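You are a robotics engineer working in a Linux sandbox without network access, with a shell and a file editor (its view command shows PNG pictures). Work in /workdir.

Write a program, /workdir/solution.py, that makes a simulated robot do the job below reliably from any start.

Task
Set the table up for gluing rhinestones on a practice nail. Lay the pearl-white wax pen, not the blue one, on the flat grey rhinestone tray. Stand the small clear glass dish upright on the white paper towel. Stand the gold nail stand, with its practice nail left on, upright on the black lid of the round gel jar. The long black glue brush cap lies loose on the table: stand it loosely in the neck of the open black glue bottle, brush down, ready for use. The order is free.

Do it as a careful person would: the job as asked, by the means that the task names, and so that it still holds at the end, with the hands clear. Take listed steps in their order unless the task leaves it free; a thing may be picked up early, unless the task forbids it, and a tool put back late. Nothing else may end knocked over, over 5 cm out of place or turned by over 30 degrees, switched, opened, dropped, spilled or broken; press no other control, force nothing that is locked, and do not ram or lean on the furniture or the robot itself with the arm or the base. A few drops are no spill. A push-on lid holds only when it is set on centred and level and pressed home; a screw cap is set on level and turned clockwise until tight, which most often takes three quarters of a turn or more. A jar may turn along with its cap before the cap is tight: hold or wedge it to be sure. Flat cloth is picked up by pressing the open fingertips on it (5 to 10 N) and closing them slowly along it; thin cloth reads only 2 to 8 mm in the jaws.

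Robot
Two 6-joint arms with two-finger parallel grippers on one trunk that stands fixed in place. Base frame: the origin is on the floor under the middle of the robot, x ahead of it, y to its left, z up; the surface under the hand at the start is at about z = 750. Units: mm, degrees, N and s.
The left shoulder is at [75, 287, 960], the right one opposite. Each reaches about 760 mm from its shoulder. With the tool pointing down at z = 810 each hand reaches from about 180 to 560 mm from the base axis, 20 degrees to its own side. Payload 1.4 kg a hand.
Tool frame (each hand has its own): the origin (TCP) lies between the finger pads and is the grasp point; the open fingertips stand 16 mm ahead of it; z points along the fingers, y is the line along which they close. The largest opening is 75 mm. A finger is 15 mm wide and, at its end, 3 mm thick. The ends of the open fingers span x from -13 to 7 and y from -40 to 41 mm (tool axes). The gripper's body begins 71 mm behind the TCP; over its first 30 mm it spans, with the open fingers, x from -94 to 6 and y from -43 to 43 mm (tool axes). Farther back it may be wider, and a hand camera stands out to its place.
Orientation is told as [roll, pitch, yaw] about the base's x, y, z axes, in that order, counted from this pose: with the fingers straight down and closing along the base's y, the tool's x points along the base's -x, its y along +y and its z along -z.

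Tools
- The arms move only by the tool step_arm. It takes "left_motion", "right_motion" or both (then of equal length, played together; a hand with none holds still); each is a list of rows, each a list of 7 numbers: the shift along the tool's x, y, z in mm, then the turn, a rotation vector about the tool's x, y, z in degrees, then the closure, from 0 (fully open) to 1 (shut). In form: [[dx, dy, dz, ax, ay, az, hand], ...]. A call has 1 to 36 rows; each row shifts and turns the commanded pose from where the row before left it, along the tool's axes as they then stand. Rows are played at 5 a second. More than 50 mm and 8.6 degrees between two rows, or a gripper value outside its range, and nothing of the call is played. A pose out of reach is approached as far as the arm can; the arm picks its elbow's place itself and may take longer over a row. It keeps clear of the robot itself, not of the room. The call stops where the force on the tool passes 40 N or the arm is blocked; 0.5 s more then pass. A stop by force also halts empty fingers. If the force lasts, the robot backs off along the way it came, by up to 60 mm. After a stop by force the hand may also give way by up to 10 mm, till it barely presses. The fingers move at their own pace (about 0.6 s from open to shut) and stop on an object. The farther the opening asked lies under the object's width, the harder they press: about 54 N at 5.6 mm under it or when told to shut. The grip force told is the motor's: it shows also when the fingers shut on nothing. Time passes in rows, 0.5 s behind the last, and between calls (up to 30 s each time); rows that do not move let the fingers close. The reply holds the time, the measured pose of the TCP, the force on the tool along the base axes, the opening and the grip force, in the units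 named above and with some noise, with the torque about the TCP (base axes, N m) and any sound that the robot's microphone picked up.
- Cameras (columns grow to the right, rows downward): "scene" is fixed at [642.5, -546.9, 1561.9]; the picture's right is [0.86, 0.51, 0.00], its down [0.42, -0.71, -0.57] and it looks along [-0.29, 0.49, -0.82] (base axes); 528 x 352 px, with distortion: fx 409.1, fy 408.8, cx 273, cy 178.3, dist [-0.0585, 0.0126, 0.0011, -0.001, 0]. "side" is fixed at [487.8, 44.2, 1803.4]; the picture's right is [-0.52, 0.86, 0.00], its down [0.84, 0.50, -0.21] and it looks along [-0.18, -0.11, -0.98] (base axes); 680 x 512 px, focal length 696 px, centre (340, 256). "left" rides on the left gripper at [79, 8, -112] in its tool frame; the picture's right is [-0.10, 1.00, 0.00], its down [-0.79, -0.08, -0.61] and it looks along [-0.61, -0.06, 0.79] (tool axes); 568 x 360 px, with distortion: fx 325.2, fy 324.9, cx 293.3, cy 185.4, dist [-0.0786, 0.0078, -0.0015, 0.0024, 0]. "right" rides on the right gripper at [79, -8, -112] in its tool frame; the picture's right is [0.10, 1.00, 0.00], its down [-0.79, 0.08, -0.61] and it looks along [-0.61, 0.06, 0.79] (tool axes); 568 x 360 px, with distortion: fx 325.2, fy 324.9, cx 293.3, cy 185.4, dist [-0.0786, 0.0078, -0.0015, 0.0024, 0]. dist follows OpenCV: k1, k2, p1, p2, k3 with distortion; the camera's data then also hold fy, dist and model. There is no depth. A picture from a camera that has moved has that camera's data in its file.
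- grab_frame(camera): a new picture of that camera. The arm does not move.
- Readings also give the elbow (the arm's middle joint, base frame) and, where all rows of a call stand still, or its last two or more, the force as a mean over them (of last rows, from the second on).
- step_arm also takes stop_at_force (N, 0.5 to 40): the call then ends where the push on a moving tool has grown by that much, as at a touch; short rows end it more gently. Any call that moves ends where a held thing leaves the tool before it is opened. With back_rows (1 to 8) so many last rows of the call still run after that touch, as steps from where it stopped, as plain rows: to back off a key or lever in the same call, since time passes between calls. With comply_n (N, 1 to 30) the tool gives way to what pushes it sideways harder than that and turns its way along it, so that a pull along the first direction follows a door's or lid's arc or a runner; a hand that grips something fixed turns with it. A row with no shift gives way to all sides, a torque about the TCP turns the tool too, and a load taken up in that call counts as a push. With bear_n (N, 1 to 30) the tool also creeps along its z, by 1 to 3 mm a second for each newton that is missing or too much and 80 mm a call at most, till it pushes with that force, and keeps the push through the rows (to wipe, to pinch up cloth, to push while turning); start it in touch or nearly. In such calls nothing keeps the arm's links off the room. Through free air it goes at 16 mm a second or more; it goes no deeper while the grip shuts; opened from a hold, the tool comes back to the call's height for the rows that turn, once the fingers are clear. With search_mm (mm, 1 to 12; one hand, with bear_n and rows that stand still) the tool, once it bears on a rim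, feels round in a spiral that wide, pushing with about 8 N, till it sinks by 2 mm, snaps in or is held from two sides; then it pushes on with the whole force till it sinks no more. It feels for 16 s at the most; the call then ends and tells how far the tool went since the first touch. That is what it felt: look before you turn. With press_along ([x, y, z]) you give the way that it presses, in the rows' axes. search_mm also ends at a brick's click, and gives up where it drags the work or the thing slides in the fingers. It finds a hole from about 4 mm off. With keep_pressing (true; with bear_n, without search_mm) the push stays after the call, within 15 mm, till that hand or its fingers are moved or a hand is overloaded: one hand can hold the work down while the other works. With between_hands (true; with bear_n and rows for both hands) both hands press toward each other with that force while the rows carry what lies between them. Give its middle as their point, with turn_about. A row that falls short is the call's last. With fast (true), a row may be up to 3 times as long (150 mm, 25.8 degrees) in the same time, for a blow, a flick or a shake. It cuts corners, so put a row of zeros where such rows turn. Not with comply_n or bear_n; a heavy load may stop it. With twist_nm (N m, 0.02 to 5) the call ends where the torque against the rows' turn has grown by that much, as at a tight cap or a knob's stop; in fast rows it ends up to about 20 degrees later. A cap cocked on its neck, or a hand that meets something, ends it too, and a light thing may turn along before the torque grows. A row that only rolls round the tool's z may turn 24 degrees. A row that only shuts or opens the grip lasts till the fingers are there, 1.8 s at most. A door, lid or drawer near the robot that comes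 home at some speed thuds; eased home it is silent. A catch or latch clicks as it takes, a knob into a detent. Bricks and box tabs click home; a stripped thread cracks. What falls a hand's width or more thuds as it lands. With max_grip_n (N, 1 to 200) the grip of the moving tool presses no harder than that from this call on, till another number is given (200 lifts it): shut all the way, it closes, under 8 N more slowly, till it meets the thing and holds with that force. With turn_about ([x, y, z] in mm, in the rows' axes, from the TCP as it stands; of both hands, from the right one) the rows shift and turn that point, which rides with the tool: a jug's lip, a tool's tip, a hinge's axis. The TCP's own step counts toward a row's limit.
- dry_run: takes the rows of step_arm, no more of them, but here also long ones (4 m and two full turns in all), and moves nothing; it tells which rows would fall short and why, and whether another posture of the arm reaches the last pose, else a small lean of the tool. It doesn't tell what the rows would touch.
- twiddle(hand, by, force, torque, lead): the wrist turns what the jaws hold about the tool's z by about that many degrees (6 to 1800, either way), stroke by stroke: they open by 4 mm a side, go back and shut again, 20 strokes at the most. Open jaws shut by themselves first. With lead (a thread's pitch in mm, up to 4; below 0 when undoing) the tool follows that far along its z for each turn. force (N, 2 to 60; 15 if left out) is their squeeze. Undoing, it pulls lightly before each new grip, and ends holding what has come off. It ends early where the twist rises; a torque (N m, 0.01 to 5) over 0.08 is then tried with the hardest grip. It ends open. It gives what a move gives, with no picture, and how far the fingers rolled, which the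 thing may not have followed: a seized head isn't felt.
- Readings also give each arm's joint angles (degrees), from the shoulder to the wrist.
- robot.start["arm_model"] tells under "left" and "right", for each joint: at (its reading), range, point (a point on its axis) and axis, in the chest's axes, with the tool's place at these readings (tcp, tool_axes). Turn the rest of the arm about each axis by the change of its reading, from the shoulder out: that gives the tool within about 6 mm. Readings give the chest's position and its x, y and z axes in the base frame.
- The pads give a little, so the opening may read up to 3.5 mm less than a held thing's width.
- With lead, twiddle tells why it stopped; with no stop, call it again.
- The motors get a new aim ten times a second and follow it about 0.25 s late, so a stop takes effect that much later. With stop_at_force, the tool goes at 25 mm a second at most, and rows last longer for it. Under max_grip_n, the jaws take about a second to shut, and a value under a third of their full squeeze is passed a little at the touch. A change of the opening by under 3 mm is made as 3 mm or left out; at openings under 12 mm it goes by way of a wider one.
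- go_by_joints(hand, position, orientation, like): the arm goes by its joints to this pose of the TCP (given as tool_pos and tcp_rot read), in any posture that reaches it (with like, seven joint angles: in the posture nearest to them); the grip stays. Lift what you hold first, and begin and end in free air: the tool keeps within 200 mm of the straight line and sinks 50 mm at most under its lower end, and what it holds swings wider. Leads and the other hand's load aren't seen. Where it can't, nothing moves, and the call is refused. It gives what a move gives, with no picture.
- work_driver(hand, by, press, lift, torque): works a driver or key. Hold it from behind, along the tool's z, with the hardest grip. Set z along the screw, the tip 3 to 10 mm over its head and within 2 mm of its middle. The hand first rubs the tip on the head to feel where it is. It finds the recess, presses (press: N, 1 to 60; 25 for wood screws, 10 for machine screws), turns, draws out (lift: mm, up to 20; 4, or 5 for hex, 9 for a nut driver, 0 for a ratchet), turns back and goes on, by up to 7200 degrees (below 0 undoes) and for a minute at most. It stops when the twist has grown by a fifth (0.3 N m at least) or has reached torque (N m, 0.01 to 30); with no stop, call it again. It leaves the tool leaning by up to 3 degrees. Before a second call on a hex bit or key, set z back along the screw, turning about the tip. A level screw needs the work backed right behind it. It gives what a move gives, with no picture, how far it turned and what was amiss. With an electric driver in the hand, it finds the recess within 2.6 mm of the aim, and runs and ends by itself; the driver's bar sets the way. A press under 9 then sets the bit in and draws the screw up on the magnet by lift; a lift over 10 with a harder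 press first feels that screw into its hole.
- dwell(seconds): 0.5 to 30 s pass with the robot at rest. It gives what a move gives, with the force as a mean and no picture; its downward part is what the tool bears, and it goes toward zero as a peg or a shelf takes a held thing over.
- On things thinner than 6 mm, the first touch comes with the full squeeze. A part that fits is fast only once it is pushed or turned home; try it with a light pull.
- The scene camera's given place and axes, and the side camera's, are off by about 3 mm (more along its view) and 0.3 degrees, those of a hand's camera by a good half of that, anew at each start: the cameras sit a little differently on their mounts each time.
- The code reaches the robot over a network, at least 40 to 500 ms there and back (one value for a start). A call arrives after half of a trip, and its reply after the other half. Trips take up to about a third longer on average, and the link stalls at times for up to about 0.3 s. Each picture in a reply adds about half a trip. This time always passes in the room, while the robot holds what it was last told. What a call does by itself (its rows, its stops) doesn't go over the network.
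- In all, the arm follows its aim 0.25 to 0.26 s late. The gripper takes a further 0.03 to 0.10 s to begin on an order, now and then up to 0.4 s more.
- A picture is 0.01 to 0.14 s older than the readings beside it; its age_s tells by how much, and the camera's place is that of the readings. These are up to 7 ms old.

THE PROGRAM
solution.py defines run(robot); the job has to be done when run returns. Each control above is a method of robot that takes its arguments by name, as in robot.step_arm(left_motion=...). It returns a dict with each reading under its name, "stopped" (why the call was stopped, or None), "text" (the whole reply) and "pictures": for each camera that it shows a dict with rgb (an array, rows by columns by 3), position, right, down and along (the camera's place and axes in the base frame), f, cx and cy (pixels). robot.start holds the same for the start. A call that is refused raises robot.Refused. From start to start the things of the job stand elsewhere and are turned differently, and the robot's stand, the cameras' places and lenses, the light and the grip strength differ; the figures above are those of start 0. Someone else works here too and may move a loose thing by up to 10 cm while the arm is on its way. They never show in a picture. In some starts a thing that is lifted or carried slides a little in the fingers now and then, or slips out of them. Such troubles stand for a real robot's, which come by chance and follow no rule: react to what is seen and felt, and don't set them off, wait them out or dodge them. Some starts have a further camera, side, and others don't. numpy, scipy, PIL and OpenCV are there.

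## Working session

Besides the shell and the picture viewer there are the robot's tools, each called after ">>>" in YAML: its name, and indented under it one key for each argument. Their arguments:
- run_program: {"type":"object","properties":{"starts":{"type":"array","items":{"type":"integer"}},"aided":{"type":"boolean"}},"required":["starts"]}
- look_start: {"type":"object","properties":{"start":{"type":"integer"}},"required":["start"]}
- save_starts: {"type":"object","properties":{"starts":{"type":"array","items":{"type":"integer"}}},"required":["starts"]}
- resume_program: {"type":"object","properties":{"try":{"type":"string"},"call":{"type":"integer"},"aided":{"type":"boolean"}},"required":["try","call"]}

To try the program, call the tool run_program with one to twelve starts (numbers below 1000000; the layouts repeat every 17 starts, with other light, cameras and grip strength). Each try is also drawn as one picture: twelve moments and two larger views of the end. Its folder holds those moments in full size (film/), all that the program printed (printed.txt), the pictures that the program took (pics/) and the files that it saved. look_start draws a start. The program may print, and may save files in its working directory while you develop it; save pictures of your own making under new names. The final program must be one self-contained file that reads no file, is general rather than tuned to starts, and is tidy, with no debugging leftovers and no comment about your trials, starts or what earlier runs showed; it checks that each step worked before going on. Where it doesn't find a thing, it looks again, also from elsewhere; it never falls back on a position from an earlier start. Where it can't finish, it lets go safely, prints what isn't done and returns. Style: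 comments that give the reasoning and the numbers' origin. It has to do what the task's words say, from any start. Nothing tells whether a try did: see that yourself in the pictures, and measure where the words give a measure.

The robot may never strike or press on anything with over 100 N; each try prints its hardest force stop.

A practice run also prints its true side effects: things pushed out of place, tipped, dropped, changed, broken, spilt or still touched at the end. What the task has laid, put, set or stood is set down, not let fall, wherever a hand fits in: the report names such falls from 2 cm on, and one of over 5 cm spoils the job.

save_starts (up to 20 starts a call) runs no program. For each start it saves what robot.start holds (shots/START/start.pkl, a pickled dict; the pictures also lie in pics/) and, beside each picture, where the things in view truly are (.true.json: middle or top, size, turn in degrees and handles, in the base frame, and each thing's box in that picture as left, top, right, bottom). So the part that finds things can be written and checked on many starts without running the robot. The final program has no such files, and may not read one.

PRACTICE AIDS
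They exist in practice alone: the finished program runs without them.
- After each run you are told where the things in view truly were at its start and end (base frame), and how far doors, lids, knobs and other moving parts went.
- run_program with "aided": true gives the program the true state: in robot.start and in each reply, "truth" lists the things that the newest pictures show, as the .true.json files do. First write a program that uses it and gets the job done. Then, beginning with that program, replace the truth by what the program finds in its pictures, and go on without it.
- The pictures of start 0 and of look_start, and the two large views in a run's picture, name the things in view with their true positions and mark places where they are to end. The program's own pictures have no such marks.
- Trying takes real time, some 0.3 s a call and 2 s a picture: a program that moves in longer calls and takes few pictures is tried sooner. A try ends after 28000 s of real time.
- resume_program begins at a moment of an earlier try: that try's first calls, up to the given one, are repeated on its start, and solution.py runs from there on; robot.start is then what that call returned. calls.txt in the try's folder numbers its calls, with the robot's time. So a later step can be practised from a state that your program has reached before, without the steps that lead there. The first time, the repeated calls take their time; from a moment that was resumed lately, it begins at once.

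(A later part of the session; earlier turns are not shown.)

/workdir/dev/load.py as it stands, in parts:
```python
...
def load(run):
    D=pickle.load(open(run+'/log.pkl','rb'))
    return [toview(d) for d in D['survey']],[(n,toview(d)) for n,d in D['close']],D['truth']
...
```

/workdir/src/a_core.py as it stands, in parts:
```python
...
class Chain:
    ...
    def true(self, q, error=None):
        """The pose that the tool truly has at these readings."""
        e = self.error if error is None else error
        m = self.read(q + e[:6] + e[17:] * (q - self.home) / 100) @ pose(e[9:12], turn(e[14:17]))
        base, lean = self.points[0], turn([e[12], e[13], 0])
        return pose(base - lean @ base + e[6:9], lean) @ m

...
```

```bash
cd /workdir; cat src/a_core.py
```

```text
import cv2
import numpy as np
from scipy.optimize import minimize
from scipy.spatial.transform import Rotation

TABLE = 750.0                       # height of the table top; defines the height of the world frame
UP = np.array([0.0, 0.0, 1.0])
DOWN = np.diag([-1.0, 1.0, -1.0])   # tool axes with the fingers straight down, closing along y


# ---------------------------------------------------------------------------------------------
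# Geometry. A pose is a 4 x 4 matrix; lengths are in mm and angles in degrees.
# ---------------------------------------------------------------------------------------------

def unit(v):
    return v / (np.linalg.norm(v, axis=-1, keepdims=True) + 1e-12)


def turn(rotvec):
    return cv2.Rodrigues(np.radians(np.asarray(rotvec, float)))[0]


def turn_of(rot):
    return Rotation.from_matrix(rot).as_rotvec(degrees=True)


def pose(position, rot):
    m = np.eye(4)
    m[:3, :3], m[:3, 3] = rot, position
    return m


def apply(m, points):
    return np.asarray(points, float) @ m[:3, :3].T + m[:3, 3]


def nudged(m, delta):
    """The pose shifted by delta[:3] and turned about its own origin by delta[3:] (world axes)."""
    return pose(m[:3, 3] + delta[:3], turn(delta[3:]) @ m[:3, :3])


def raised(m, height):
    return pose(m[:3, 3] + height * UP, m[:3, :3])


def gap(a, b):
    """The nudge that takes pose b to pose a."""
    return np.r_[a[:3, 3] - b[:3, 3], turn_of(a[:3, :3] @ b[:3, :3].T)]


def attitude(heading, tilt=0.0, roll=0.0):
    """Tool axes for a hand that faces `heading`, its fingers tilted that way from straight down."""
    return turn([0, 0, heading]) @ turn([0, -tilt, 0]) @ turn([roll, 0, 0]) @ DOWN


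def angles_of(rot):
    """The heading, tilt and roll of these tool axes."""
    return Rotation.from_matrix(rot @ DOWN).as_euler("ZYX", degrees=True) * [1, -1, 1]


def level(heading):
    return np.array([np.cos(np.radians(heading)), np.sin(np.radians(heading)), 0.0])


def bearing(v):
    return np.degrees(np.arctan2(v[1], v[0]))


def wrap(angle, period=360.0):
    return (angle + period / 2) % period - period / 2


# ---------------------------------------------------------------------------------------------
# Kinematics, and the difference between what the motors read and where the hand truly is.
# ---------------------------------------------------------------------------------------------

JOINTS = [0, 1, 3, 4, 5, 6]         # the third of the seven readings is a dummy


class Chain:
    """One arm's kinematics from the robot's own model, with an error model learnt in the run."""

    # The errors: joint zeros, base shift, tool shift, base tilt, tool turn and joint gains (degrees
    # per 100 degrees). The wrist carries most of the manual's 2 to 6 degrees, and the base shift
    # goes with it. The means are the arms' sag, from calibrating them against the table.
    MEAN = np.r_[0, 0.7, 0, 0, 0, 0, 0, 0, -3, 0, 0, -2, 0, -1.15, 0, 0, 0, -0.5, 0, -0.5, -1, -0.9, 0]
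    SPREAD = np.r_[0.7, 0.7, 0.7, 4, 3, 3, [25] * 3, [2] * 3, [0.3] * 2, [0.3] * 3, [0.4] * 6]

    def __init__(self, start, side):
        model = start["arm_model"][side]
        chest = pose(start["chest position"], np.transpose(start["chest axes"]))
        self.home = np.array(model["at"])[JOINTS]
        self.points = apply(chest, np.array(model["point"])[JOINTS])
        self.axes = unit(np.array(model["axis"])[JOINTS] @ chest[:3, :3].T)
        axes = Rotation.from_matrix(np.transpose(model["tool_axes"])).as_matrix()
        self.tool = chest @ pose(model["tcp"], axes)
        # Stay off the stops by more than the joints' lag, and well off the stretched elbow.
        self.low, self.high = np.array(model["range"])[JOINTS].T + [[5, 5, 25, 5, 8, 6], [-5, -5, -15, -5, -8, -6]]
        self.error = self.MEAN.copy()
        self.information = np.diag(self.SPREAD ** -2.0)

    def links(self, q):
        """The tool's pose, and a point and the axis of each joint."""
        m, points, axes = np.eye(4), [], []
        for point, axis, angle in zip(self.points, self.axes, q - self.home):
            points.append(apply(m, point))
            axes.append(m[:3, :3] @ axis)
            rot = turn(axis * angle)
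            m = m @ pose(point - rot @ point, rot)
        return m @ self.tool, np.array(points), np.array(axes)

    def read(self, q):
        """The pose that the robot reads at these joint angles."""
        return self.links(q)[0]

    def true(self, q, error=None):
        """The pose that the tool truly has at these readings."""
        e = self.error if error is None else error
        m = self.read(q + e[:6] + e[17:] * (q - self.home) / 100) @ pose(e[9:12], turn(e[14:17]))
        base, lean = self.points[0], turn([e[12], e[13], 0])
        return pose(base - lean @ base + e[6:9], lean) @ m

    def sensitivity(self, q, mount):
        """How the pose of something mounted on the tool changes with each error (6 rows)."""
        here = self.true(q) @ mount
        steps = 0.01 * np.eye(len(self.error))
        return np.transpose([gap(self.true(q, self.error + s) @ mount, here) for s in steps]) / 0.01

    def solve(self, goal, q, forward=None, bounded=True):
        """Joint readings, found from q on, that put the tool at goal; and the miss in mm."""
        forward = forward or self.true
        weight = np.array([1, 1, 1, 3, 3, 3.0])     # a degree counts as 3 mm
        for _ in range(40):
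            miss = gap(goal, forward(q)) * weight
            tool, points, axes = self.links(q)
            jacobian = np.vstack([np.radians(np.cross(axes, tool[:3, 3] - points)).T, axes.T])
            jacobian *= weight[:, None]
            step = np.linalg.solve(jacobian.T @ jacobian + 0.01 * np.eye(6), jacobian.T @ miss)
            new = q + step * min(1.0, 20 / (np.abs(step).max() + 1e-9))
            new = np.clip(new, self.low, self.high) if bounded else new
            q, moved = new, np.abs(new - q).max()
            if moved < 0.005:
                break
        return q, np.linalg.norm(miss)


# ---------------------------------------------------------------------------------------------
# Pictures.
# ---------------------------------------------------------------------------------------------

# Outline of the finger on the +y side, in tool axes with y counted from its gripping face: two
# convex pieces (slim tip, thick root), measured from the hand cameras' pictures.
FINGER = [np.array([[6, 0, 16.5], [6, 3, 16.5], [-3, 0, 16.5], [-3, 3, 16.5],
                    [6, 0, -10], [6, 8, -10], [-27, 0, -10], [-27, 8, -10]]),
          np.array([[6, 0, -10], [6, 8, -10], [-27, 0, -10], [-27, 8, -10], [6, 3, -50], [6, 25, -50],
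                    [6, 3, -68], [6, 26, -68], [-70, 0, -68], [-70, 26, -68]])]
RAIL = np.array([[x, y, z] for x in (7, -60) for y in (-45, 45) for z in (-59, -80)], float)


def finger_pieces(opening):
    return [(piece + [0, opening / 2, 0]) * [1, side, 1] for side in (-1, 1) for piece in FINGER]


def sample(image, uv):
    """Bilinear look-up at any array of pixel positions; NaN outside the picture."""
    flat = np.clip(uv.reshape(-1, 2), -9, 9999).astype(np.float32)
    count = len(flat)
    flat = np.pad(flat, ((0, -count % 1024), (0, 0))).reshape(-1, 1024, 2)
    values = cv2.remap(image, flat, None, cv2.INTER_LINEAR, borderValue=(np.nan,) * 4)
    return values.reshape(-1, *image.shape[2:])[:count].reshape(uv.shape[:-1] + image.shape[2:])


class View:
    """An undistorted hand-camera picture with the camera's pose (x right, y down, z ahead)."""

    BORDER = 16     # pixels added all round, to hold the corners that undistorting pushes out

    def __init__(self, picture, side, q, opening, mount, tool):
        self.side, self.q, self.opening, self.mount = side, q, opening, mount
        self.pose = tool @ mount
        given = np.array([[picture["f"], 0, picture["cx"]],
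                          [0, picture.get("fy", picture["f"]), picture["cy"]], [0, 0, 1.0]])
        self.lens = given + self.BORDER * np.array([[0, 0, 1], [0, 0, 1], [0, 0, 0]])
        size = tuple(np.array(picture["rgb"].shape[1::-1]) + 2 * self.BORDER)
        distortion = np.array(picture.get("dist", np.zeros(5)), float)
        maps = cv2.initUndistortRectifyMap(given, distortion, None, self.lens, size, cv2.CV_32FC1)
        self.rgb = cv2.remap(picture["rgb"], *maps, cv2.INTER_CUBIC, borderMode=cv2.BORDER_REPLICATE)
        self.framed = cv2.remap(np.ones(picture["rgb"].shape[:2], np.uint8), *maps, cv2.INTER_NEAREST) > 0
        self.clear = self.framed.copy()
        for piece in finger_pieces(opening) + [RAIL]:
            self.hide(apply(tool, piece), 3)
        self.cache = {}

    @property
    def eye(self):
        return self.pose[:3, 3]

    @property
    def tool(self):
        return self.pose @ np.linalg.inv(self.mount)

    def project(self, points):
        local = (np.asarray(points, float) - self.eye) @ self.pose[:3, :3]
        return (local / np.maximum(local[..., 2:], 1.0)) @ self.lens[:2].T

    def rays(self, uv):
        return np.c_[uv, np.ones(len(uv))] @ np.linalg.inv(self.lens).T @ self.pose[:3, :3].T

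    def hide(self, points, margin):
        """Leave out what the convex hull of these points covers."""
        hull = cv2.convexHull(np.clip(self.project(points), -5000, 5000).round().astype(np.int32))
        mask = cv2.fillConvexPoly(np.zeros(self.clear.shape, np.uint8), hull, 1)
        self.clear &= cv2.polylines(mask, [hull], True, 1, 2 * margin) == 0

    def wood(self):
        """Pixels with the orange-brown of the table, under any of the cameras' colour casts."""
        r, g, b = cv2.split(cv2.GaussianBlur(self.rgb.astype(np.float32), (0, 0), 1.0) + 1)
        return (self.clear & (g > 0.5 * r) & (g < 0.92 * r) & (b > 0.36 * g) & (b < 0.88 * g)
                & (r > 50) & (g < 235))

    def flatten(self, image, pitch, height=TABLE, border=0.0):
        """The image as it falls on a level plane: rows run along x and columns along y of AREA."""
        corner = np.r_[AREA[0], height] - self.eye
        grid = self.lens @ self.pose[:3, :3].T @ np.transpose([[0, pitch, 0], [pitch, 0, 0], corner])
        rows, columns = ((AREA[1] - AREA[0]) / pitch).astype(int)
        flat = cv2.warpPerspective(image, grid, (columns, rows), borderValue=(border,) * 4,
                                   flags=cv2.INTER_LINEAR | cv2.WARP_INVERSE_MAP)
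        behind = np.add.outer(np.arange(rows) * grid[2, 1], np.arange(columns) * grid[2, 0]) < 1 - grid[2, 2]
        flat[behind] = border
        return flat


# ---------------------------------------------------------------------------------------------
# The table's wood grain as the reference for the cameras' true poses.
# ---------------------------------------------------------------------------------------------

AREA = np.array([[150.0, -580.0], [760.0, 620.0]])      # all of the table that the hands can reach


def grain(view):
    """The view's wood grain on a 1 mm grid with its contrast evened out, and a weight for each cell."""
    bright = np.log(view.rgb[..., 1].astype(np.float32) + 0.5 * view.rgb[..., 0] + 10).astype(np.float32)
    wood = cv2.erode(view.wood().astype(np.float32), np.ones((3, 3)))
    x, y = (np.arange(AREA[0, k], AREA[1, k], dtype=np.float32) - view.eye[k] for k in (0, 1))
    height = view.eye[2] - TABLE
    pixel = (np.add.outer(x * x, y * y) + height ** 2) / (height * view.lens[0, 0])     # its length, mm
    mask = ((view.flatten(wood, 1.0) > 0.99) & (pixel < 2.6)).astype(np.float32)

    def smooth(image, sigma):
        return cv2.GaussianBlur(image * mask, (0, 0), sigma) / (cv2.GaussianBlur(mask, (0, 0), sigma) + 1e-4)

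    flat = view.flatten(bright, 1.0)
    band = smooth(flat, 1.0) - smooth(flat, 5.0)        # drops pixel noise, and shadows and sheen
    band *= mask / np.sqrt(smooth(band * band, 4.0) + 0.008 ** 2)
    return band, (mask / np.maximum(pixel, 0.8) ** 2).astype(np.float32)


def match_grain(a, b, reach):
    """Places (n x 2 x 2) of 40 mm patches of grain a and where they lie, within reach, in grain b."""
    half, pairs = 20, []
    edge = half + reach
    cover = np.minimum(*(cv2.blur((g[1] > 0).astype(np.float32), (2 * half, 2 * half)) for g in (a, b)))
    for i, j in np.argwhere(cover[edge:-edge:half, edge:-edge:half] > 0.5) * half + edge:
        patch = np.s_[i - half:i + half, j - half:j + half]
        fit = cv2.matchTemplate(b[0][i - edge:i + edge, j - edge:j + edge], a[0][patch], cv2.TM_CCORR_NORMED)
        u, v = np.unravel_index(fit.argmax(), fit.shape)
        if fit[u, v] < 0.35 or min(u, v) == 0 or max(u, v) == 2 * reach:
            continue
        s = fit[u - 1:u + 2, v - 1:v + 2]               # a parabola through the peak refines it
        mixed = (s[0, 0] + s[2, 2] - s[0, 2] - s[2, 0]) / 4
        bend = -np.array([[s[0, 1] + s[2, 1] - 2 * s[1, 1], mixed], [mixed, s[1, 0] + s[1, 2] - 2 * s[1, 1]]])
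        if np.linalg.eigvalsh(bend)[0] > 1e-3:
            fine = np.linalg.solve(bend, [(s[2, 1] - s[0, 1]) / 2, (s[1, 2] - s[1, 0]) / 2])
            place = AREA[0] + [i - half, j - half] + np.argwhere(a[1][patch] > 0).mean(0)
            pairs.append([place, place + [u - reach, v - reach] + np.clip(fine, -1, 1)])
    pairs = np.array(pairs, np.float32).reshape(-1, 2, 2)
    if len(pairs) < 8:
        return pairs[:0]
    agree = cv2.findHomography(pairs[:, 0], pairs[:, 1], cv2.RANSAC, 2.0)[1].ravel() > 0
    return pairs[agree] if agree.sum() >= max(8, 0.3 * len(pairs)) else pairs[:0]


def sight_lines(camera, places):
    """Places on the table as directions in the camera's own axes, which a new pose doesn't change."""
    return (np.c_[places, np.full(len(places), TABLE)] - camera[:3, 3]) @ camera[:3, :3]


def footfalls(view, lines):
    """Where sight lines meet the table."""
    rays = lines @ view.pose[:3, :3].T
    return view.eye[:2] + rays[:, :2] * (TABLE - view.eye[2]) / rays[:, 2:]


def slides(view, places):
    """How the footfalls at these places move with a nudge of the camera (n x 2 x 6)."""
    rays = np.c_[places, np.full(len(places), TABLE)] - view.eye
    moves = np.concatenate([np.broadcast_to(np.eye(3), (len(rays), 3, 3)),
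                            np.radians(np.cross(np.eye(3), rays[:, None]))], 1)
    return (moves[..., :2] - moves[..., 2:] * (rays[:, :2] / rays[:, 2:])[:, None]).transpose(0, 2, 1)


class TableMap:
    """Builds a map of the grain from a survey, then locates each new picture on it."""

    MATCH = 0.7                                         # scatter of a patch match, mm
    PLAY = np.array([0.6, 0.6, 0.5, 0.1, 0.1, 0.12])    # what the error model leaves open, mm and degrees

    def __init__(self, chains):
        self.chains, self.views, self.ties = chains, [], {}
        self.total = self.weight = 0

    def add(self, view):
        """Take a survey picture in: tie it to the earlier ones and adjust them all."""
        self.views.append(view)
        self.tie(len(self.views) - 1, 20)
        self.adjust()

    def grain_of(self, index):
        view = self.views[index]
        if np.abs(gap(view.pose, view.cache.get("drawn at", np.eye(4)))).max() > 0.3:
            view.cache.update({"grain": grain(view), "drawn at": view.pose})
        return view.cache["grain"]

    def tie(self, i, reach):
        """Match picture i with the five others that share the most table with it."""
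        masks = [view.flatten(view.wood().astype(np.float32), 8.0) for view in self.views]
        shared = [(masks[i] * mask).sum() * (j != i) for j, mask in enumerate(masks)]
        for j in np.argsort(shared)[::-1][:min(5, len(shared) - 1)]:
            pairs = match_grain(self.grain_of(i), self.grain_of(j), reach)
            self.ties.pop((j, i), None)
            if len(pairs):
                self.ties[i, j] = [sight_lines(self.views[k].cache["drawn at"], pairs[:, n])
                                   for n, k in enumerate((i, j))]

    def adjust(self):
        """Bundle adjustment of the survey's camera poses together with both arms' errors."""
        count, size = len(self.views), len(Chain.SPREAD)
        at = {side: 6 * count + k * size + np.arange(size) for k, side in enumerate(self.chains)}
        for scale in (8, 3, 1, 1, 1):                   # outliers are shut out step by step
            normal = np.zeros((6 * count + 2 * size,) * 2)
            pull = np.zeros(len(normal))

            def observe(index, jacobian, miss, weight):
                jacobian = jacobian * weight[:, None]
                normal[np.ix_(index, index)] += jacobian.T @ jacobian
                pull[index] -= jacobian.T @ (miss * weight)

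            for (i, j), lines in self.ties.items():
                a, b = footfalls(self.views[i], lines[0]), footfalls(self.views[j], lines[1])
                # Both slides are taken at one place, or shrinking the whole scene would seem to help.
                da, db = (slides(self.views[k], (a + b) / 2) for k in (i, j))
                weight = 1 / np.hypot(scale * self.MATCH, np.linalg.norm(a - b, axis=1))
                observe(np.r_[6 * i:6 * i + 6, 6 * j:6 * j + 6], np.dstack([da, -db]).reshape(-1, 12),
                        (a - b).ravel(), np.repeat(weight, 2))
            for i, view in enumerate(self.views):
                chain = self.chains[view.side]
                observe(np.r_[6 * i:6 * i + 6, at[view.side]],
                        np.c_[np.eye(6), -chain.sensitivity(view.q, view.mount)],
                        gap(view.pose, chain.true(view.q) @ view.mount), 1 / self.PLAY)
            for side, chain in self.chains.items():
                observe(at[side], np.eye(size), chain.error - Chain.MEAN, 1 / Chain.SPREAD)
                # The fingertips lie within some millimetres of their reading: that anchors the map.
                observe(at[side], chain.sensitivity(chain.home, np.eye(4))[:3],
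                        gap(chain.true(chain.home), chain.read(chain.home))[:3], np.full(3, 1 / 4))
            covariance = np.linalg.inv(normal)
            step = covariance @ pull
            for i, view in enumerate(self.views):
                view.pose = nudged(view.pose, step[6 * i:6 * i + 6])
            for side, chain in self.chains.items():
                chain.error = chain.error + step[at[side]]
                chain.information = np.linalg.inv(covariance[np.ix_(at[side], at[side])])

    def finish(self):
        """Match all survey pictures once more at their adjusted poses, and fuse them into the map."""
        self.ties = {}
        for i in range(len(self.views)):
            self.tie(i, 8)
        self.adjust()
        tied = {k for pair in self.ties for k in pair}
        self.views = [view for k, view in enumerate(self.views) if k in tied]
        for view in self.views:
            view.cache.clear()
            self.draw(grain(view))

    def draw(self, piece):
        self.total, self.weight = self.total + piece[0] * piece[1], self.weight + piece[1]

    def locate(self, view):
        """Refine a new picture's pose on the map and learn from it. Tells whether that worked."""
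        chain, expected = self.chains[view.side], view.pose
        known = self.total / (self.weight + 1e-3), self.weight
        sensitivity = chain.sensitivity(view.q, view.mount)
        spread = sensitivity @ np.linalg.solve(chain.information, sensitivity.T)
        prior = np.linalg.inv(spread + np.diag((2 * self.PLAY) ** 2))
        for reach in (12, 4):
            piece = grain(view)
            pairs = match_grain(piece, known, reach)
            if not len(pairs):
                view.pose = expected
                return False
            lines = sight_lines(view.pose, pairs[:, 0])
            for scale in (4, 2, 1, 1):
                miss = footfalls(view, lines) - pairs[:, 1]
                weight = np.repeat(1 / np.hypot(scale * self.MATCH, np.linalg.norm(miss, axis=1)), 2)
                jacobian = slides(view, pairs[:, 1]).reshape(-1, 6) * weight[:, None]
                seen = jacobian.T @ jacobian
                pull = jacobian.T @ (miss.ravel() * weight) + prior @ gap(view.pose, expected)
                view.pose = nudged(view.pose, -np.linalg.solve(seen + prior, pull))
            if np.median(np.linalg.norm(pairs[:, 0] - pairs[:, 1], axis=1)) < 1.0:
                break
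        trust = np.linalg.inv(np.linalg.inv(seen + 1e-3 * np.eye(6)) + np.diag(self.PLAY ** 2))
        chain.information = chain.information + sensitivity.T @ trust @ sensitivity
        chain.error = chain.error + np.linalg.solve(chain.information,
                                                    sensitivity.T @ trust @ gap(view.pose, expected))
        self.draw(grain(view))
        return True
```

```bash
cd /workdir; cat src/b_things.py
```

```text
# ---------------------------------------------------------------------------------------------
# Colours. They are judged against the wood nearby, which takes out the light and the camera's cast.
# ---------------------------------------------------------------------------------------------

def tones(view):
    """Log brightness, blueness and greenness of each pixel, less those of the wood around it."""
    r, g, b = cv2.split(np.log(cv2.GaussianBlur(view.rgb.astype(np.float32), (0, 0), 0.6) + 6))
    wood = cv2.erode(view.wood().astype(np.float32), np.ones((5, 5)))
    tone = np.dstack([g, b - r, g - (r + b) / 2, np.ones_like(g)])
    around = cv2.resize(tone * wood[..., None], None, fx=1 / 8, fy=1 / 8, interpolation=cv2.INTER_AREA)
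    around = cv2.GaussianBlur(around, (0, 0), 4) + 0.01 * around.mean((0, 1)) + 1e-9
    return cv2.split(tone[..., :3] - cv2.resize(around[..., :3] / around[..., 3:], g.shape[::-1]))


def likeness(view, colour):
    """How much each pixel is of that colour, 0 to 1; NaN where the hand is in the way.

    Each limit lies half way between the wood (0, 0, 0) and the thing as measured in pictures:
    white (0.5, 0.45, 0), grey (0.2, 0.5, -0.05), black (-1.3, 0.4, -0.05), the glossy lid
    (-0.5, 0.55, -0.05), gold (0.3, -0.2, 0.15). The pink cushion has a greenness under -0.15.
    """
    if not view.cache:
        bright, blue, green = tones(view)

        def over(value, limit, softness):
            return 0.5 + 0.5 * np.tanh((value - limit) / softness)

        neutral = over(blue, 0.18, 0.1) * over(green, -0.13, 0.04)
        ridge = cv2.morphologyEx(bright + blue / 2, cv2.MORPH_TOPHAT, np.ones((11, 11)))
        images = {"pale": neutral * over(bright, -0.3, 0.15),
                  "white": neutral * over(bright - blue, -0.2, 0.2),
                  "grey": neutral * over(bright, -0.4, 0.15) * over(blue - bright, 0.1, 0.15),
                  "streak": over(ridge, 0.12, 0.07) * over(blue, 0.08, 0.08),
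                  "black": over(-bright, 0.6, 0.25),
                  "dark": np.maximum(over(-bright, 0.7, 0.2), over(blue, 0.25, 0.1) * over(-bright, 0.15, 0.15)),
                  "gold": over(green, 0.06, 0.04),
                  "wood": over(-abs(blue), -0.17, 0.05) * over(-abs(green), -0.05, 0.02) * over(bright, -0.8, 0.2)}
        view.cache = {name: np.where(view.clear, image, np.nan).astype(np.float16) for name, image in images.items()}
    return view.cache[colour].astype(np.float32)


# ---------------------------------------------------------------------------------------------
# The things of the job: convex pieces, each with its colour (None: too changeable to be of use).
# ---------------------------------------------------------------------------------------------

def lathe(colour, *profile, lying=False):
    """A round body through (place along the axis, radius) pairs; the axis is z, or x if it lies."""
    around = np.linspace(0, 2 * np.pi, 24, endpoint=False)
    rings = [np.c_[r * np.cos(around), r * np.sin(around), np.full(24, s)] for s, r in profile]
    return [(colour, np.roll(np.r_[a, b], int(lying), 1)) for a, b in zip(rings, rings[1:])]


def slab(colour, length, width, height):
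    corners = np.array([[x, y, z] for x in (-0.5, 0.5) for y in (-0.5, 0.5) for z in (0, 1)])
    return [(colour, corners * [length, width, height])]


def stencil(pieces, project, shape, colour):
    """A mask of where pieces of that colour (or all of them) show; later pieces cover earlier ones."""
    mask = np.zeros(shape, np.uint8)
    for own, points in pieces:
        hull = cv2.convexHull(np.clip(project(points) * 16, -1e6, 1e6).astype(np.int32))
        cv2.fillConvexPoly(mask, hull, int(colour in (own, "all")), shift=4)
    return mask


class Thing:
    """A thing's shape and its pose as last seen."""

    def __init__(self, name, pieces, heights, period=None, rest=0.0):
        self.name, self.pieces, self.pose = name, pieces, None
        self.heights = heights      # of the cross-sections by which it is searched for
        self.period = period        # the turn on the table after which it looks the same; None if round
        self.rest = rest            # height of its origin over what it rests on
        self.points = np.concatenate([points for _, points in pieces])
        self.colours = sorted({colour for colour, _ in pieces if colour})

    @property
    def place(self):
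        return self.pose[:3, 3]

    def resting(self, x, y, yaw):
        return pose([x, y, TABLE + self.rest], turn([0, 0, yaw]))

    def candidates(self, views, near=None, count=3):
        """The likeliest poses on the table, each with the share of bare wood around it.

        The thing's cross-sections are slid over the views' fused top view at their heights.
        """
        pitch, size = 2.0, 101
        layers = []
        for height in self.heights:
            cut = [(c, p) for c, p in self.pieces if p[:, 2].min() <= height - self.rest <= p[:, 2].max()]
            layers += [(cut, c, fuse(views, c, pitch, TABLE + height)) for c in {c for c, _ in cut if c}]
        wood = np.minimum(3 * fuse(views, "wood", pitch, TABLE), 1)     # few views see behind a thing
        best, best_yaw, best_free = np.full((3, *wood.shape), -9.0)
        for yaw in np.arange(0, self.period or 1, 4):
            def drawn(pieces, colour="all", margin=0):
                axes = turn([0, 0, yaw])[[1, 0]].T / pitch
                mask = stencil(pieces, lambda p: p @ axes + size // 2, (size, size), colour)
                return cv2.dilate(mask, np.ones((2 * margin + 1,) * 2)).astype(np.float32)

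            score, ring = 0, drawn(self.pieces, margin=5) - drawn(self.pieces, margin=1)
            free = cv2.filter2D(wood, -1, ring / ring.sum(), borderType=cv2.BORDER_CONSTANT)
            for cut, colour, top in layers:
                inside, ring = drawn(cut, colour), drawn(cut, colour, 4) * (1 - drawn(cut, margin=1))
                score += cv2.filter2D(top, -1, inside / inside.sum() - ring / ring.sum()) * free ** 2
            better = score > best
            best[better], best_yaw[better], best_free[better] = score[better], yaw, free[better]
        places = AREA[0] + pitch * np.dstack(np.indices(best.shape))
        if near is not None:
            best[np.linalg.norm(places - near[:2], axis=2) > 130] = -9
        found = []
        for _ in range(count):
            cell = np.unravel_index(best.argmax(), best.shape)
            found.append((self.resting(*places[cell], best_yaw[cell]), best_free[cell]))
            best[np.linalg.norm(places - places[cell], axis=2) < max(25, np.ptp(self.points[:, 0]) / 2)] = -9
        return found

    def shown(self, view, at):
        """The share of the thing that the view shows."""
        seen = sample(view.clear.astype(np.float32), view.project(apply(at, self.points)))
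        return np.nan_to_num(seen).mean()

    def fit(self, views, start, freedom=None):
        """The pose near start at which its outline best covers its colours, and how well it does.

        freedom holds the allowed nudges as rows; if left out, the thing slides on a level surface.
        """
        if freedom is None:
            freedom = np.eye(6)[[0, 1, 5] if self.period else [0, 1]]
        fine, windows = 3, []       # masks are drawn three times as fine as the picture
        for view in views:
            outline = view.project(apply(start, self.points))
            scale = view.lens[0, 0] / np.linalg.norm(start[:3, 3] - view.eye)       # pixels a mm
            low = np.maximum(outline.min(0) - 12 * scale, 0)
            high = np.minimum(outline.max(0) + 12 * scale, view.clear.shape[::-1])
            if (high - low).min() > 4:
                grid = np.dstack(np.meshgrid(*(np.arange(a, b, 1 / fine) for a, b in zip(low, high))))
                windows += [(view, low, scale, colour, sample(likeness(view, colour), grid)) for colour in self.colours]
        votes = [np.nan_to_num(image - 0.5) for *_, image in windows]

        def masks(at, only=None):
            for view, low, _, colour, image in windows:
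                yield stencil(self.pieces, lambda p: (view.project(apply(at, p)) - low) * fine, image.shape, only or colour)

        def cost(x):
            at = nudged(start, x @ freedom)
            return 20 * x @ x - sum(cv2.mean(v, m)[0] * cv2.countNonZero(m) for v, m in zip(votes, masks(at)))

        x = np.zeros(len(freedom))
        for stride in (2.5, 0.7):
            simplex = x + stride * np.eye(len(x) + 1, len(x), -1)
            x = minimize(cost, x, method="Nelder-Mead", options={"initial_simplex": simplex, "xatol": 0.08, "fatol": np.inf}).x
        best = nudged(start, x @ freedom)
        # The quality is how much more of the colour there is on the thing than in a 4 mm band round it.
        on, off = {colour: [] for colour in self.colours}, {colour: [] for colour in self.colours}
        for (_, _, scale, colour, image), mask, body in zip(windows, masks(best), masks(best, "all")):
            band = cv2.distanceTransform(1 - mask, cv2.DIST_L2, 3) < 4 * scale * fine
            on[colour].append(image[(mask > 0) & np.isfinite(image)])
            off[colour].append(image[band & (body == 0) & np.isfinite(image)])

        def share(values):
            values = np.concatenate(values + [[]])
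            return values.sum() / (len(values) + 20 * fine ** 2)

        return best, np.mean([share(on[colour]) - share(off[colour]) for colour in self.colours])

    def search(self, views, near=None):
        """The best of the candidates, each fitted in the nearest views that show it, and its quality."""
        results = []
        for start, free in self.candidates(views, near):
            ranked = sorted(views, key=lambda v: np.linalg.norm(v.eye - start[:3, 3]) / (self.shown(v, start) + 0.01) ** 2)
            found, quality = self.fit(ranked[:4], start)
            results.append((found, quality * free))
        return sorted(results, key=lambda result: -result[1])


def fuse(views, colour, pitch, height):
    """The views' mean likeness to the colour on a level plane, near views counting most."""
    total, weight = 0, 0.05
    for view in views:
        flat = view.flatten(likeness(view, colour), pitch, height, np.nan)
        x, y = (AREA[0, k] + pitch * np.arange(flat.shape[k]) - view.eye[k] for k in (0, 1))
        near = np.isfinite(flat) * 300 ** 2 / (np.add.outer(x * x, y * y) + (view.eye[2] - height) ** 2)
        total, weight = total + np.nan_to_num(flat) * near, weight + near
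    return (total / weight).astype(np.float32)


def make_things():
    """Sizes are measured from close pictures; origins lie under the middle, or on the axis if it lies."""
    return [
        Thing("pen", lathe(None, (-72, 1), (-54, 5), (54, 5), (72, 1), lying=True)
              + lathe("white", (-69, 0.8), (-52, 3.5), (52, 3.5), (69, 0.8), lying=True), [5], 180, 5.0),
        Thing("tray", slab("grey", 89, 61, 8), [5], 180),
        Thing("dish", lathe(None, (0, 18.5), (28, 20.8)) + lathe("streak", (27, 20.8), (28, 20.8))
              + lathe("pale", (27, 17.3), (28, 17.3)), [27.5]),
        Thing("towel", slab("white", 112, 112, 1), [1], 90),
        Thing("stand", lathe(None, (0, 16), (2.5, 16)) + lathe("gold", (2.5, 16), (6, 6)) + lathe(None, (6, 4.5), (32, 4.5))
              + lathe(None, (32, 9), (36, 9)), [4]),
        Thing("jar", lathe(None, (0, 26), (8, 30), (24, 30), (32, 25)) + lathe("dark", (32, 25.5), (45, 25.5)), [40]),
        Thing("cap", lathe("black", (47.5, 6.8), (46, 7.3), (0, 7.4), (-5.5, 9), lying=True)
              + lathe("pale", (-5.5, 1.3), (-37, 1.3), (-47.5, 2.0), lying=True), [8.5], 360, 8.5),
        Thing("bottle", lathe("black", (0, 13), (7, 13.5), (19, 9.8), (39, 11), (45, 7), (48, 5.3), (57, 5.3)), [4, 25, 42]),
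    ]
```

```bash
cd /workdir; cat src/c_arm.py src/d_job.py dev/harness.py dev/e2.py dev/load.py dev/t_det.py dev/summ.py
```

```text
# ---------------------------------------------------------------------------------------------
# Moving one arm. Goals are true poses; the commands are the readings that go with them.
# ---------------------------------------------------------------------------------------------

class Setback(Exception):
    """A step didn't go as planned; the message tells what was seen or felt."""


def camera_pose(picture):
    axes = np.transpose([picture["right"], picture["down"], picture["along"]])
    return pose(picture["position"], Rotation.from_matrix(axes).as_matrix())


class Arm:
    WIDEST = 75.0                                       # largest opening of the gripper
    LAG = np.array([0.17, 0.65, 0.5, 0.4, 0.33, 0.3])   # how far friction lets each joint trail

    def __init__(self, robot, side):
        self.robot, self.side, self.outward = robot, side, 1 if side == "left" else -1
        self.chain = Chain(robot.start, side)
        self.q, self.opening, self.drift = self.chain.home, self.WIDEST, np.zeros(6)
        self.take(robot.start)
        self.command = self.chain.read(self.q)
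        self.mount = np.linalg.inv(self.command) @ camera_pose(robot.start["pictures"][side])

    def take(self, reply):
        rot = Rotation.from_euler("xyz", reply[self.side + "_tcp_rot"], degrees=True).as_matrix() @ DOWN
        near = np.array(reply[self.side + "_joint angles"])[JOINTS]
        self.q = self.chain.solve(pose(reply[self.side + "_tool_pos"], rot), near, self.chain.read, False)[0]
        self.width = reply[self.side + "_width"]

    def true(self, q):
        return nudged(self.chain.true(q), self.drift)

    @property
    def here(self):
        return self.true(self.q)

    def view(self, picture=None):
        picture = picture or self.robot.grab_frame(camera=self.side)["pictures"][self.side]
        read = camera_pose(picture) @ np.linalg.inv(self.mount)
        self.q = self.chain.solve(read, self.q, self.chain.read, False)[0]
        return View(picture, self.side, self.q, self.width, self.mount, self.chain.true(self.q))

    def stance(self, m):
        """A pose as position, heading, tilt and roll, the heading within half a turn of the arm's."""
        heading, tilt, roll = angles_of(m[:3, :3])
        azimuth = bearing(m[:3, 3] - self.chain.points[0])
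        return np.r_[m[:3, 3], azimuth + wrap(heading - azimuth), tilt, roll]

    def guess(self, goal):
        """Joint angles near enough to the goal for the solver to start from."""
        azimuth = bearing(goal[:3, 3] - self.chain.points[0])
        twist = wrap(angles_of(goal[:3, :3])[0] - azimuth)
        return np.array([self.outward * -azimuth, 20, 95, 50, 90, self.outward * twist])

    def reaches(self, goal):
        """The stops act on the true angles and the robot's own check on the read ones: try both."""
        return all(self.chain.solve(goal, self.guess(goal), forward)[1] < 0.5
                   for forward in (self.chain.read, self.chain.true))

    def way(self, start, goal, step):
        """Evenly spaced poses from start (left out) to goal, a step or a fifth of it in degrees apart."""
        a, b = self.stance(start), self.stance(goal)
        count = int(max(np.linalg.norm((b - a)[:3]) / step, np.abs(b - a)[3:].sum() / (step / 5))) + 1
        return [pose(s[:3], attitude(*s[3:])) for s in np.linspace(a, b, count + 1)[1:]]

    def play(self, commands, rest=2, **options):
        """Send commanded poses as rows, then rest for so many rows."""
        rows, last = [], self.command
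        for m in commands + [commands[-1] if commands else last] * rest:
            step = np.linalg.inv(last) @ m
            rows.append([*map(float, np.r_[step[:3, 3], turn_of(step[:3, :3])]), 1 - self.opening / self.WIDEST])
            last = m
        self.command = last
        for first in range(0, len(rows), 36):
            reply = self.robot.step_arm(**{self.side + "_motion": rows[first:first + 36]}, **options)
            self.take(reply)
            if reply["stopped"] or "out of reach" in reply["text"]:
                self.command = self.chain.read(self.q)
                raise Setback(f"the {self.side} arm was stopped: {reply['stopped'] or 'out of reach'}")

    def move(self, *goals, step=30.0, rest=2):
        """Go through the goals in straight lines, or as near to them as the arm reaches."""
        commands, last, q = [], self.command, self.q
        for goal in goals:
            end = self.chain.read(self.chain.solve(goal, self.guess(goal), self.true)[0])
            for m in self.way(last, end, step):
                q = self.chain.solve(m, q, self.chain.read)[0]
                commands.append(self.chain.read(q))
            last = end
        self.play(commands, rest)

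    def grip(self, opening, **options):
        self.opening = opening
        self.play([], 3, **options)


# ---------------------------------------------------------------------------------------------
# The job.
# ---------------------------------------------------------------------------------------------

# Viewpoints for the left hand (x, y, z, heading, tilt, roll); the right hand's are their mirror
# images. They overlap widely and differ in every angle, which is what shows the arm's errors.
PARKED = (250, 330, 950, 10, 0, 0)
SURVEY = [PARKED, (235, 130, 940, 0, 0, 0), (340, 70, 920, -25, 3, 8), (440, 120, 915, -5, 14, 0),
          (420, 200, 900, -85, 5, -10), (370, 330, 930, -35, 0, 0), (450, 300, 920, 20, 10, -8),
          (370, 220, 920, 65, 0, 5)]


class Job:
    def __init__(self, robot):
        self.robot = robot
        self.arms = [Arm(robot, side) for side in ("left", "right")]
        self.table = TableMap({arm.side: arm.chain for arm in self.arms})

    @staticmethod
    def viewpoint(arm, stance):
        x, y, z, heading, tilt, roll = np.multiply(stance, [1, arm.outward, 1, arm.outward, 1, arm.outward])
        return pose([x, y, z], attitude(heading, tilt, roll))

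    def survey(self):
        """Calibrate both arms against the table's grain and picture all of the work area."""
        for arm in self.arms:
            # A short first step keeps the two pictures alike however far the wrist is off.
            self.table.add(arm.view(self.robot.start["pictures"][arm.side]))
            arm.move(nudged(arm.here, np.array([-20, 45 * arm.outward, -35, 0, 0, 0])), rest=4)
            self.table.add(arm.view())
            arm.move(self.viewpoint(arm, PARKED), step=40)
        for arm in self.arms:
            for stance in SURVEY:
                arm.move(self.viewpoint(arm, stance), step=40, rest=4)
                self.table.add(arm.view())
            arm.move(self.viewpoint(arm, PARKED), step=40)
        self.table.finish()

    def look(self, arm):
        """A new picture, located on the table; the arm's true pose follows from it."""
        view = arm.view()
        view.located = self.table.locate(view)
        arm.drift = gap(view.tool, arm.chain.true(view.q))
        return view


# ===== development harness =====
import pickle, time, traceback
np.set_printoptions(precision=2, suppress=True, linewidth=190, sign=' ', floatmode='fixed')
LOG = []
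class Proxy:
    def __init__(s, robot): s._r = robot; s.start = robot.start; s.Refused = robot.Refused; s.truth = {}; s.note(robot.start)
    def note(s, r):
        for t in r.get('truth') or []: s.truth[t['name']] = t
    def __getattr__(s, name):
        def call(**kw):
            r = getattr(s._r, name)(**kw); LOG.append((name, kw, r)); s.note(r); return r
        return call
def run(robot):
    robot = Proxy(robot); t = time.time(); keep = {}
    try: experiment(robot, keep)
    except Exception: traceback.print_exc(file=__import__('sys').stdout)
    finally:
        print('real', round(time.time() - t), 'cpu', round(time.process_time()), 'calls', len(LOG))
        pickle.dump(dict(start=robot.start, log=LOG, truth=robot.truth, **keep), open('log.pkl', 'wb'))
def experiment(robot, keep):
    job = Job(robot); job.survey()
    keep['survey'] = list(job.table.views); keep['close'] = []
    keep['errors'] = {a.side: a.chain.error for a in job.arms}
    print('views', len(job.table.views), 'ties', len(job.table.ties))
    L, R = job.arms; out = []
    for arm, names in ((L, ['dappen dish', 'paper towel', 'rhinestone tray', 'pearl wax pen', 'nail glue bottle']), (R, ['gold nail stand', 'gel jar lid', 'nail glue bottle', 'glue brush cap'])):
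        for n in names:
            if n not in robot.truth: print('no', n); continue
            p = np.array(robot.truth[n]['centre']); az = bearing(p - arm.chain.points[0])
            for tilt in (0, 10, 20, 30, 40):
                rot = attitude(az * 0.7, tilt); g = pose(p - 110 * rot[:, 2], rot)
                if arm.reaches(g): break
            arm.move(g, step=40, rest=4); before = arm.chain.error.copy(); v = job.look(arm); keep['close'].append((n, v))
            out.append(np.abs(arm.drift[:3]).max() if v.located else 99)
        arm.move(job.viewpoint(arm, PARKED), step=40)
    print('drift', np.array(out))
    for k in ('survey', 'close'): keep[k] = [vars(v) if k == 'survey' else (v[0], vars(v[1])) for v in keep[k]]
    keep['map'] = (job.table.total, job.table.weight)
    LOG[:] = [(n, kw, {k: v for k, v in r.items() if k != 'pictures'}) for n, kw, r in LOG]
import sys,pickle,glob,time,os
os.chdir('/workdir')
for f in sorted(glob.glob('src/[a-c]_*.py')): exec(compile(open(f).read(),f,'exec'))
sys.path.insert(0,'dev')
from mont import mont
np.set_printoptions(precision=2,suppress=True,linewidth=190,sign=' ',floatmode='fixed')
def toview(d):
    v=View.__new__(View); v.__dict__.update(d); v.cache={}; return v
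def load(run):
    D=pickle.load(open(run+'/log.pkl','rb'))
    return [toview(d) for d in D['survey']],[(n,toview(d)) for n,d in D['close']],D['truth']
RUNS=sorted(glob.glob('runs/00[78]_start*'),key=lambda r:int(r.split('start')[1]))
def bgr(x): return np.ascontiguousarray(np.clip(x,0,255).astype('u1')[...,::-1])
NAMES=dict(pen='pearl wax pen',tray='rhinestone tray',dish='dappen dish',towel='paper towel',stand='gold nail stand',jar='gel jar lid',cap='glue brush cap',bottle='nail glue bottle')
def overlay(v,t,at,size=130,zoom=2.5):
    c=v.project(at[:3,3]+[0,0,t.points[:,2].mean()]); lo=c-size/2
    im=cv2.warpAffine(v.rgb,np.array([[zoom,0,-lo[0]*zoom],[0,zoom,-lo[1]*zoom]]),(int(size*zoom),)*2,flags=cv2.INTER_CUBIC)[...,::-1].copy()
    for col in t.colours:
        m=stencil(t.pieces,lambda p:(v.project(apply(at,p))-lo)*zoom,im.shape[:2],col)
        cv2.drawContours(im,cv2.findContours(m,cv2.RETR_LIST,cv2.CHAIN_APPROX_NONE)[0],-1,(0,255,0),1)
    return im
exec(open('/workdir/dev/load.py').read())
from multiprocessing import Pool
cv2.setNumThreads(1)
only=sys.argv[1:]
def one(run):
    S,C,T=load(run); out={}; ims=[]
    for t in make_things():
        if only and t.name not in only: continue
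        t0=time.time(); res=t.search(S); dt=time.time()-t0
        tr=np.array(T[NAMES[t.name]]['centre'][:2]); good=[r for r in res if np.linalg.norm(r[0][:2,3]-tr)<15]; bad=[r for r in res if np.linalg.norm(r[0][:2,3]-tr)>=15]
        g=good[0] if good else None; cl=[]
        for n,v in C:
            if n==NAMES[t.name] and g is not None:
                p,q=t.fit([v],g[0]); cl+=[*(p[:2,3]-g[0][:2,3]),q]; ims.append(overlay(v,t,p,260 if t.name in('pen','towel','tray') else 130,1.0 if t.name in('pen','towel','tray') else 2))
        out[t.name]=f"{run[-3:]} {g[0][:2,3]-tr if g else None} q {g[1] if g else 0:.2f} false {bad[0][1] if bad else 0:.2f} at {(bad[0][0][:2,3]-T['gold nail stand']['centre'][:2]).round() if bad else ''} close {np.array(cl)} {dt:.1f}s"
    return out,ims
if __name__=='__main__':
    R=Pool(2).map(one,RUNS)
    for n in R[0][0]:
        print(n)
        for r in R: print('  ',r[0][n])
    k=len(R[0][1]); mont(sum([r[1] for r in R[:(4 if k>4 else 20)]],[]),k if k>4 else 6,'v/a.png')
import json,glob,pickle,sys
names=['pearl wax pen','rhinestone tray','dappen dish','paper towel','gold nail stand','gel jar lid','glue brush cap','nail glue bottle','blue wax pen','liner brush','primer bottle']
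allnames=set()
for s in map(int,sys.argv[1:]):
    T={}
    for f in glob.glob(f'shots/{s}/pics/*.true.json'):
        for t in json.load(open(f))['things']: T[t['name']]=t
    d=pickle.load(open(f'shots/{s}/start.pkl','rb'))
    print('==',s,list(d['pictures']),d['left_tool_pos'],d['right_tool_pos'],d['chest position'])
    for c,p in d['pictures'].items(): print('   cam',c,p['position'],p['along'],p['f'],p['rgb'].shape)
    for n in names:
        if n in T:
            t=T[n]; print('  ',n,t['centre'],t.get('size'),t.get('yaw'),t.get('tilt'),t.get('foot_top_z'))
        else: print('  ',n,'---')
    print('   others',[n for n in T if n not in names])
```

View /workdir/start0/pics/000_side.png

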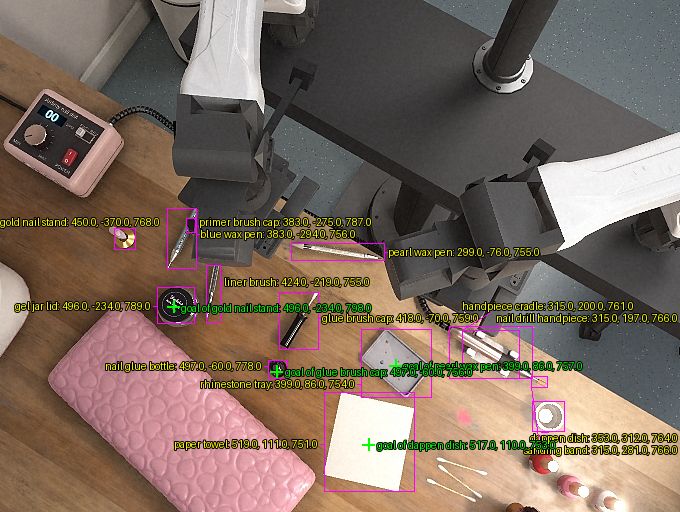

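View /workdir/start0/pics/000_scene.png

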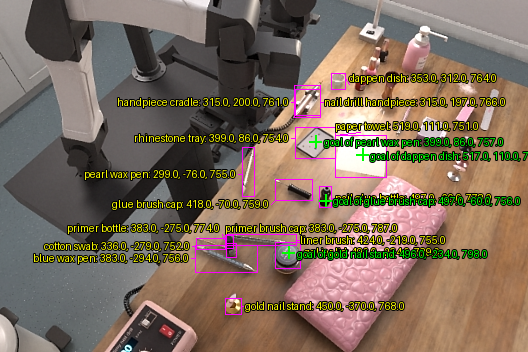

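```bash
cd /workdir; ls shots runs/007_start18; python - <<'E'
import pickle,glob,json
T={}
for f in glob.glob('shots/0/pics/*.true.json'):
    for t in json.load(open(f))['things']: T[t['name']]=t
for n,t in T.items(): print(n,{k:v for k,v in t.items() if k not in('name','box')})
E
cat dev/mont.py
```

```text
runs/007_start18:
calls.txt
film
film.png
log.pkl
pics
printed.txt
solution.py

shots:
0
1
10
11
12
13
14
15
16
2
3
4
5
6
7
8
9
pearl wax pen {'centre': [299.0, -76.0, 755.0], 'size': [145.0, 10.0, 10.0], 'yaw': -68.0, 'tilt': 0, 'foot_top_z': [750.0, 760.0]}
rhinestone tray {'centre': [399.0, 86.0, 754.0], 'size': [90.0, 62.0, 8.0], 'yaw': -100.0, 'tilt': 0, 'foot_top_z': [750.0, 758.0]}
dappen dish {'centre': [353.0, 312.0, 764.0], 'size': [43.0, 41.0, 28.0], 'yaw': -31.0, 'tilt': 0, 'foot_top_z': [750.0, 778.0]}
paper towel {'centre': [519.0, 111.0, 751.0], 'corners': [[442.0, 143.0, 750.0], [478.0, 38.0, 750.0], [591.0, 77.0, 750.0], [556.0, 181.0, 750.0]], 'top_z': 752.0, 'own_corners': [[556.0, 181.0, 750.0], [556.0, 181.0, 751.0], [591.0, 77.0, 751.0], [591.0, 77.0, 750.0]], 'lies_open': 0.53}
gold nail stand {'centre': [450.0, -370.0, 768.0], 'size': [32.0, 32.0, 36.0], 'yaw': 90.0, 'tilt': 0, 'foot_top_z': [750.0, 786.0]}
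gel jar lid {'centre': [496.0, -234.0, 789.0], 'size': [51.0, 51.0, 13.0], 'yaw': 90.0, 'tilt': 0, 'foot_top_z': [782.0, 795.0]}
glue brush cap {'centre': [418.0, -70.0, 759.0], 'size': [18.0, 18.0, 95.0], 'yaw': 90.0, 'tilt': 90, 'foot_top_z': [750.0, 768.0]}
nail glue bottle {'centre': [497.0, -60.0, 778.0], 'size': [27.0, 27.0, 57.0], 'yaw': 126.0, 'tilt': 0, 'foot_top_z': [750.0, 807.0]}
primer brush cap {'centre': [383.0, -275.0, 787.0], 'size': [16.0, 16.0, 62.0], 'yaw': 98.0, 'tilt': 0, 'foot_top_z': [756.0, 818.0]}
nail drill handpiece {'centre': [315.0, 197.0, 766.0], 'size': [134.0, 19.0, 19.0], 'yaw': 90.0, 'tilt': 1, 'foot_top_z': [757.0, 776.0]}
primer bottle {'centre': [383.0, -275.0, 774.0], 'size': [20.0, 20.0, 49.0], 'yaw': 98.0, 'tilt': 0, 'foot_top_z': [750.0, 799.0]}
handpiece cradle {'centre': [315.0, 200.0, 761.0], 'size': [75.0, 40.0, 22.0], 'yaw': 90.0, 'tilt': 0, 'foot_top_z': [750.0, 772.0]}
cotton swab {'centre': [336.0, -279.0, 752.0], 'size': [74.0, 5.0, 5.0], 'yaw': -168.0, 'tilt': 0, 'foot_top_z': [750.0, 755.0]}
liner brush {'centre': [424.0, -219.0, 755.0], 'size': [154.0, 9.0, 9.0], 'yaw': 23.0, 'tilt': 0, 'foot_top_z': [750.0, 759.0]}
blue wax pen {'centre': [383.0, -294.0, 756.0], 'size': [145.0, 12.0, 12.0], 'yaw': -173.0, 'tilt': 0, 'foot_top_z': [750.0, 762.0]}
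sanding band {'centre': [315.0, 281.0, 766.0], 'moves': 'turns', 'axis': [0.0, 1.0, 0.0], 'pivot': [315.0, 264.0, 766.0], 'now': -0.0, 'shut_open': [0.0, 360.0]}
import sys,cv2,numpy as np
def mont(files,cols,out,scale=1.0):
    ims=[cv2.imread(f) if isinstance(f,str) else f for f in files]
    ims=[cv2.resize(i,None,fx=scale,fy=scale,interpolation=cv2.INTER_AREA if scale<1 else cv2.INTER_CUBIC) for i in ims]
    h=max(i.shape[0] for i in ims); w=max(i.shape[1] for i in ims)
    rows=(len(ims)+cols-1)//cols
    M=np.zeros((rows*h,cols*w,3),np.uint8)
    for k,i in enumerate(ims):
        M[k//cols*h:k//cols*h+i.shape[0],k%cols*w:k%cols*w+i.shape[1]]=i
    cv2.imwrite(out,M)
if __name__=='__main__':
    mont(sys.argv[4:],int(sys.argv[2]),sys.argv[1],float(sys.argv[3]))
```

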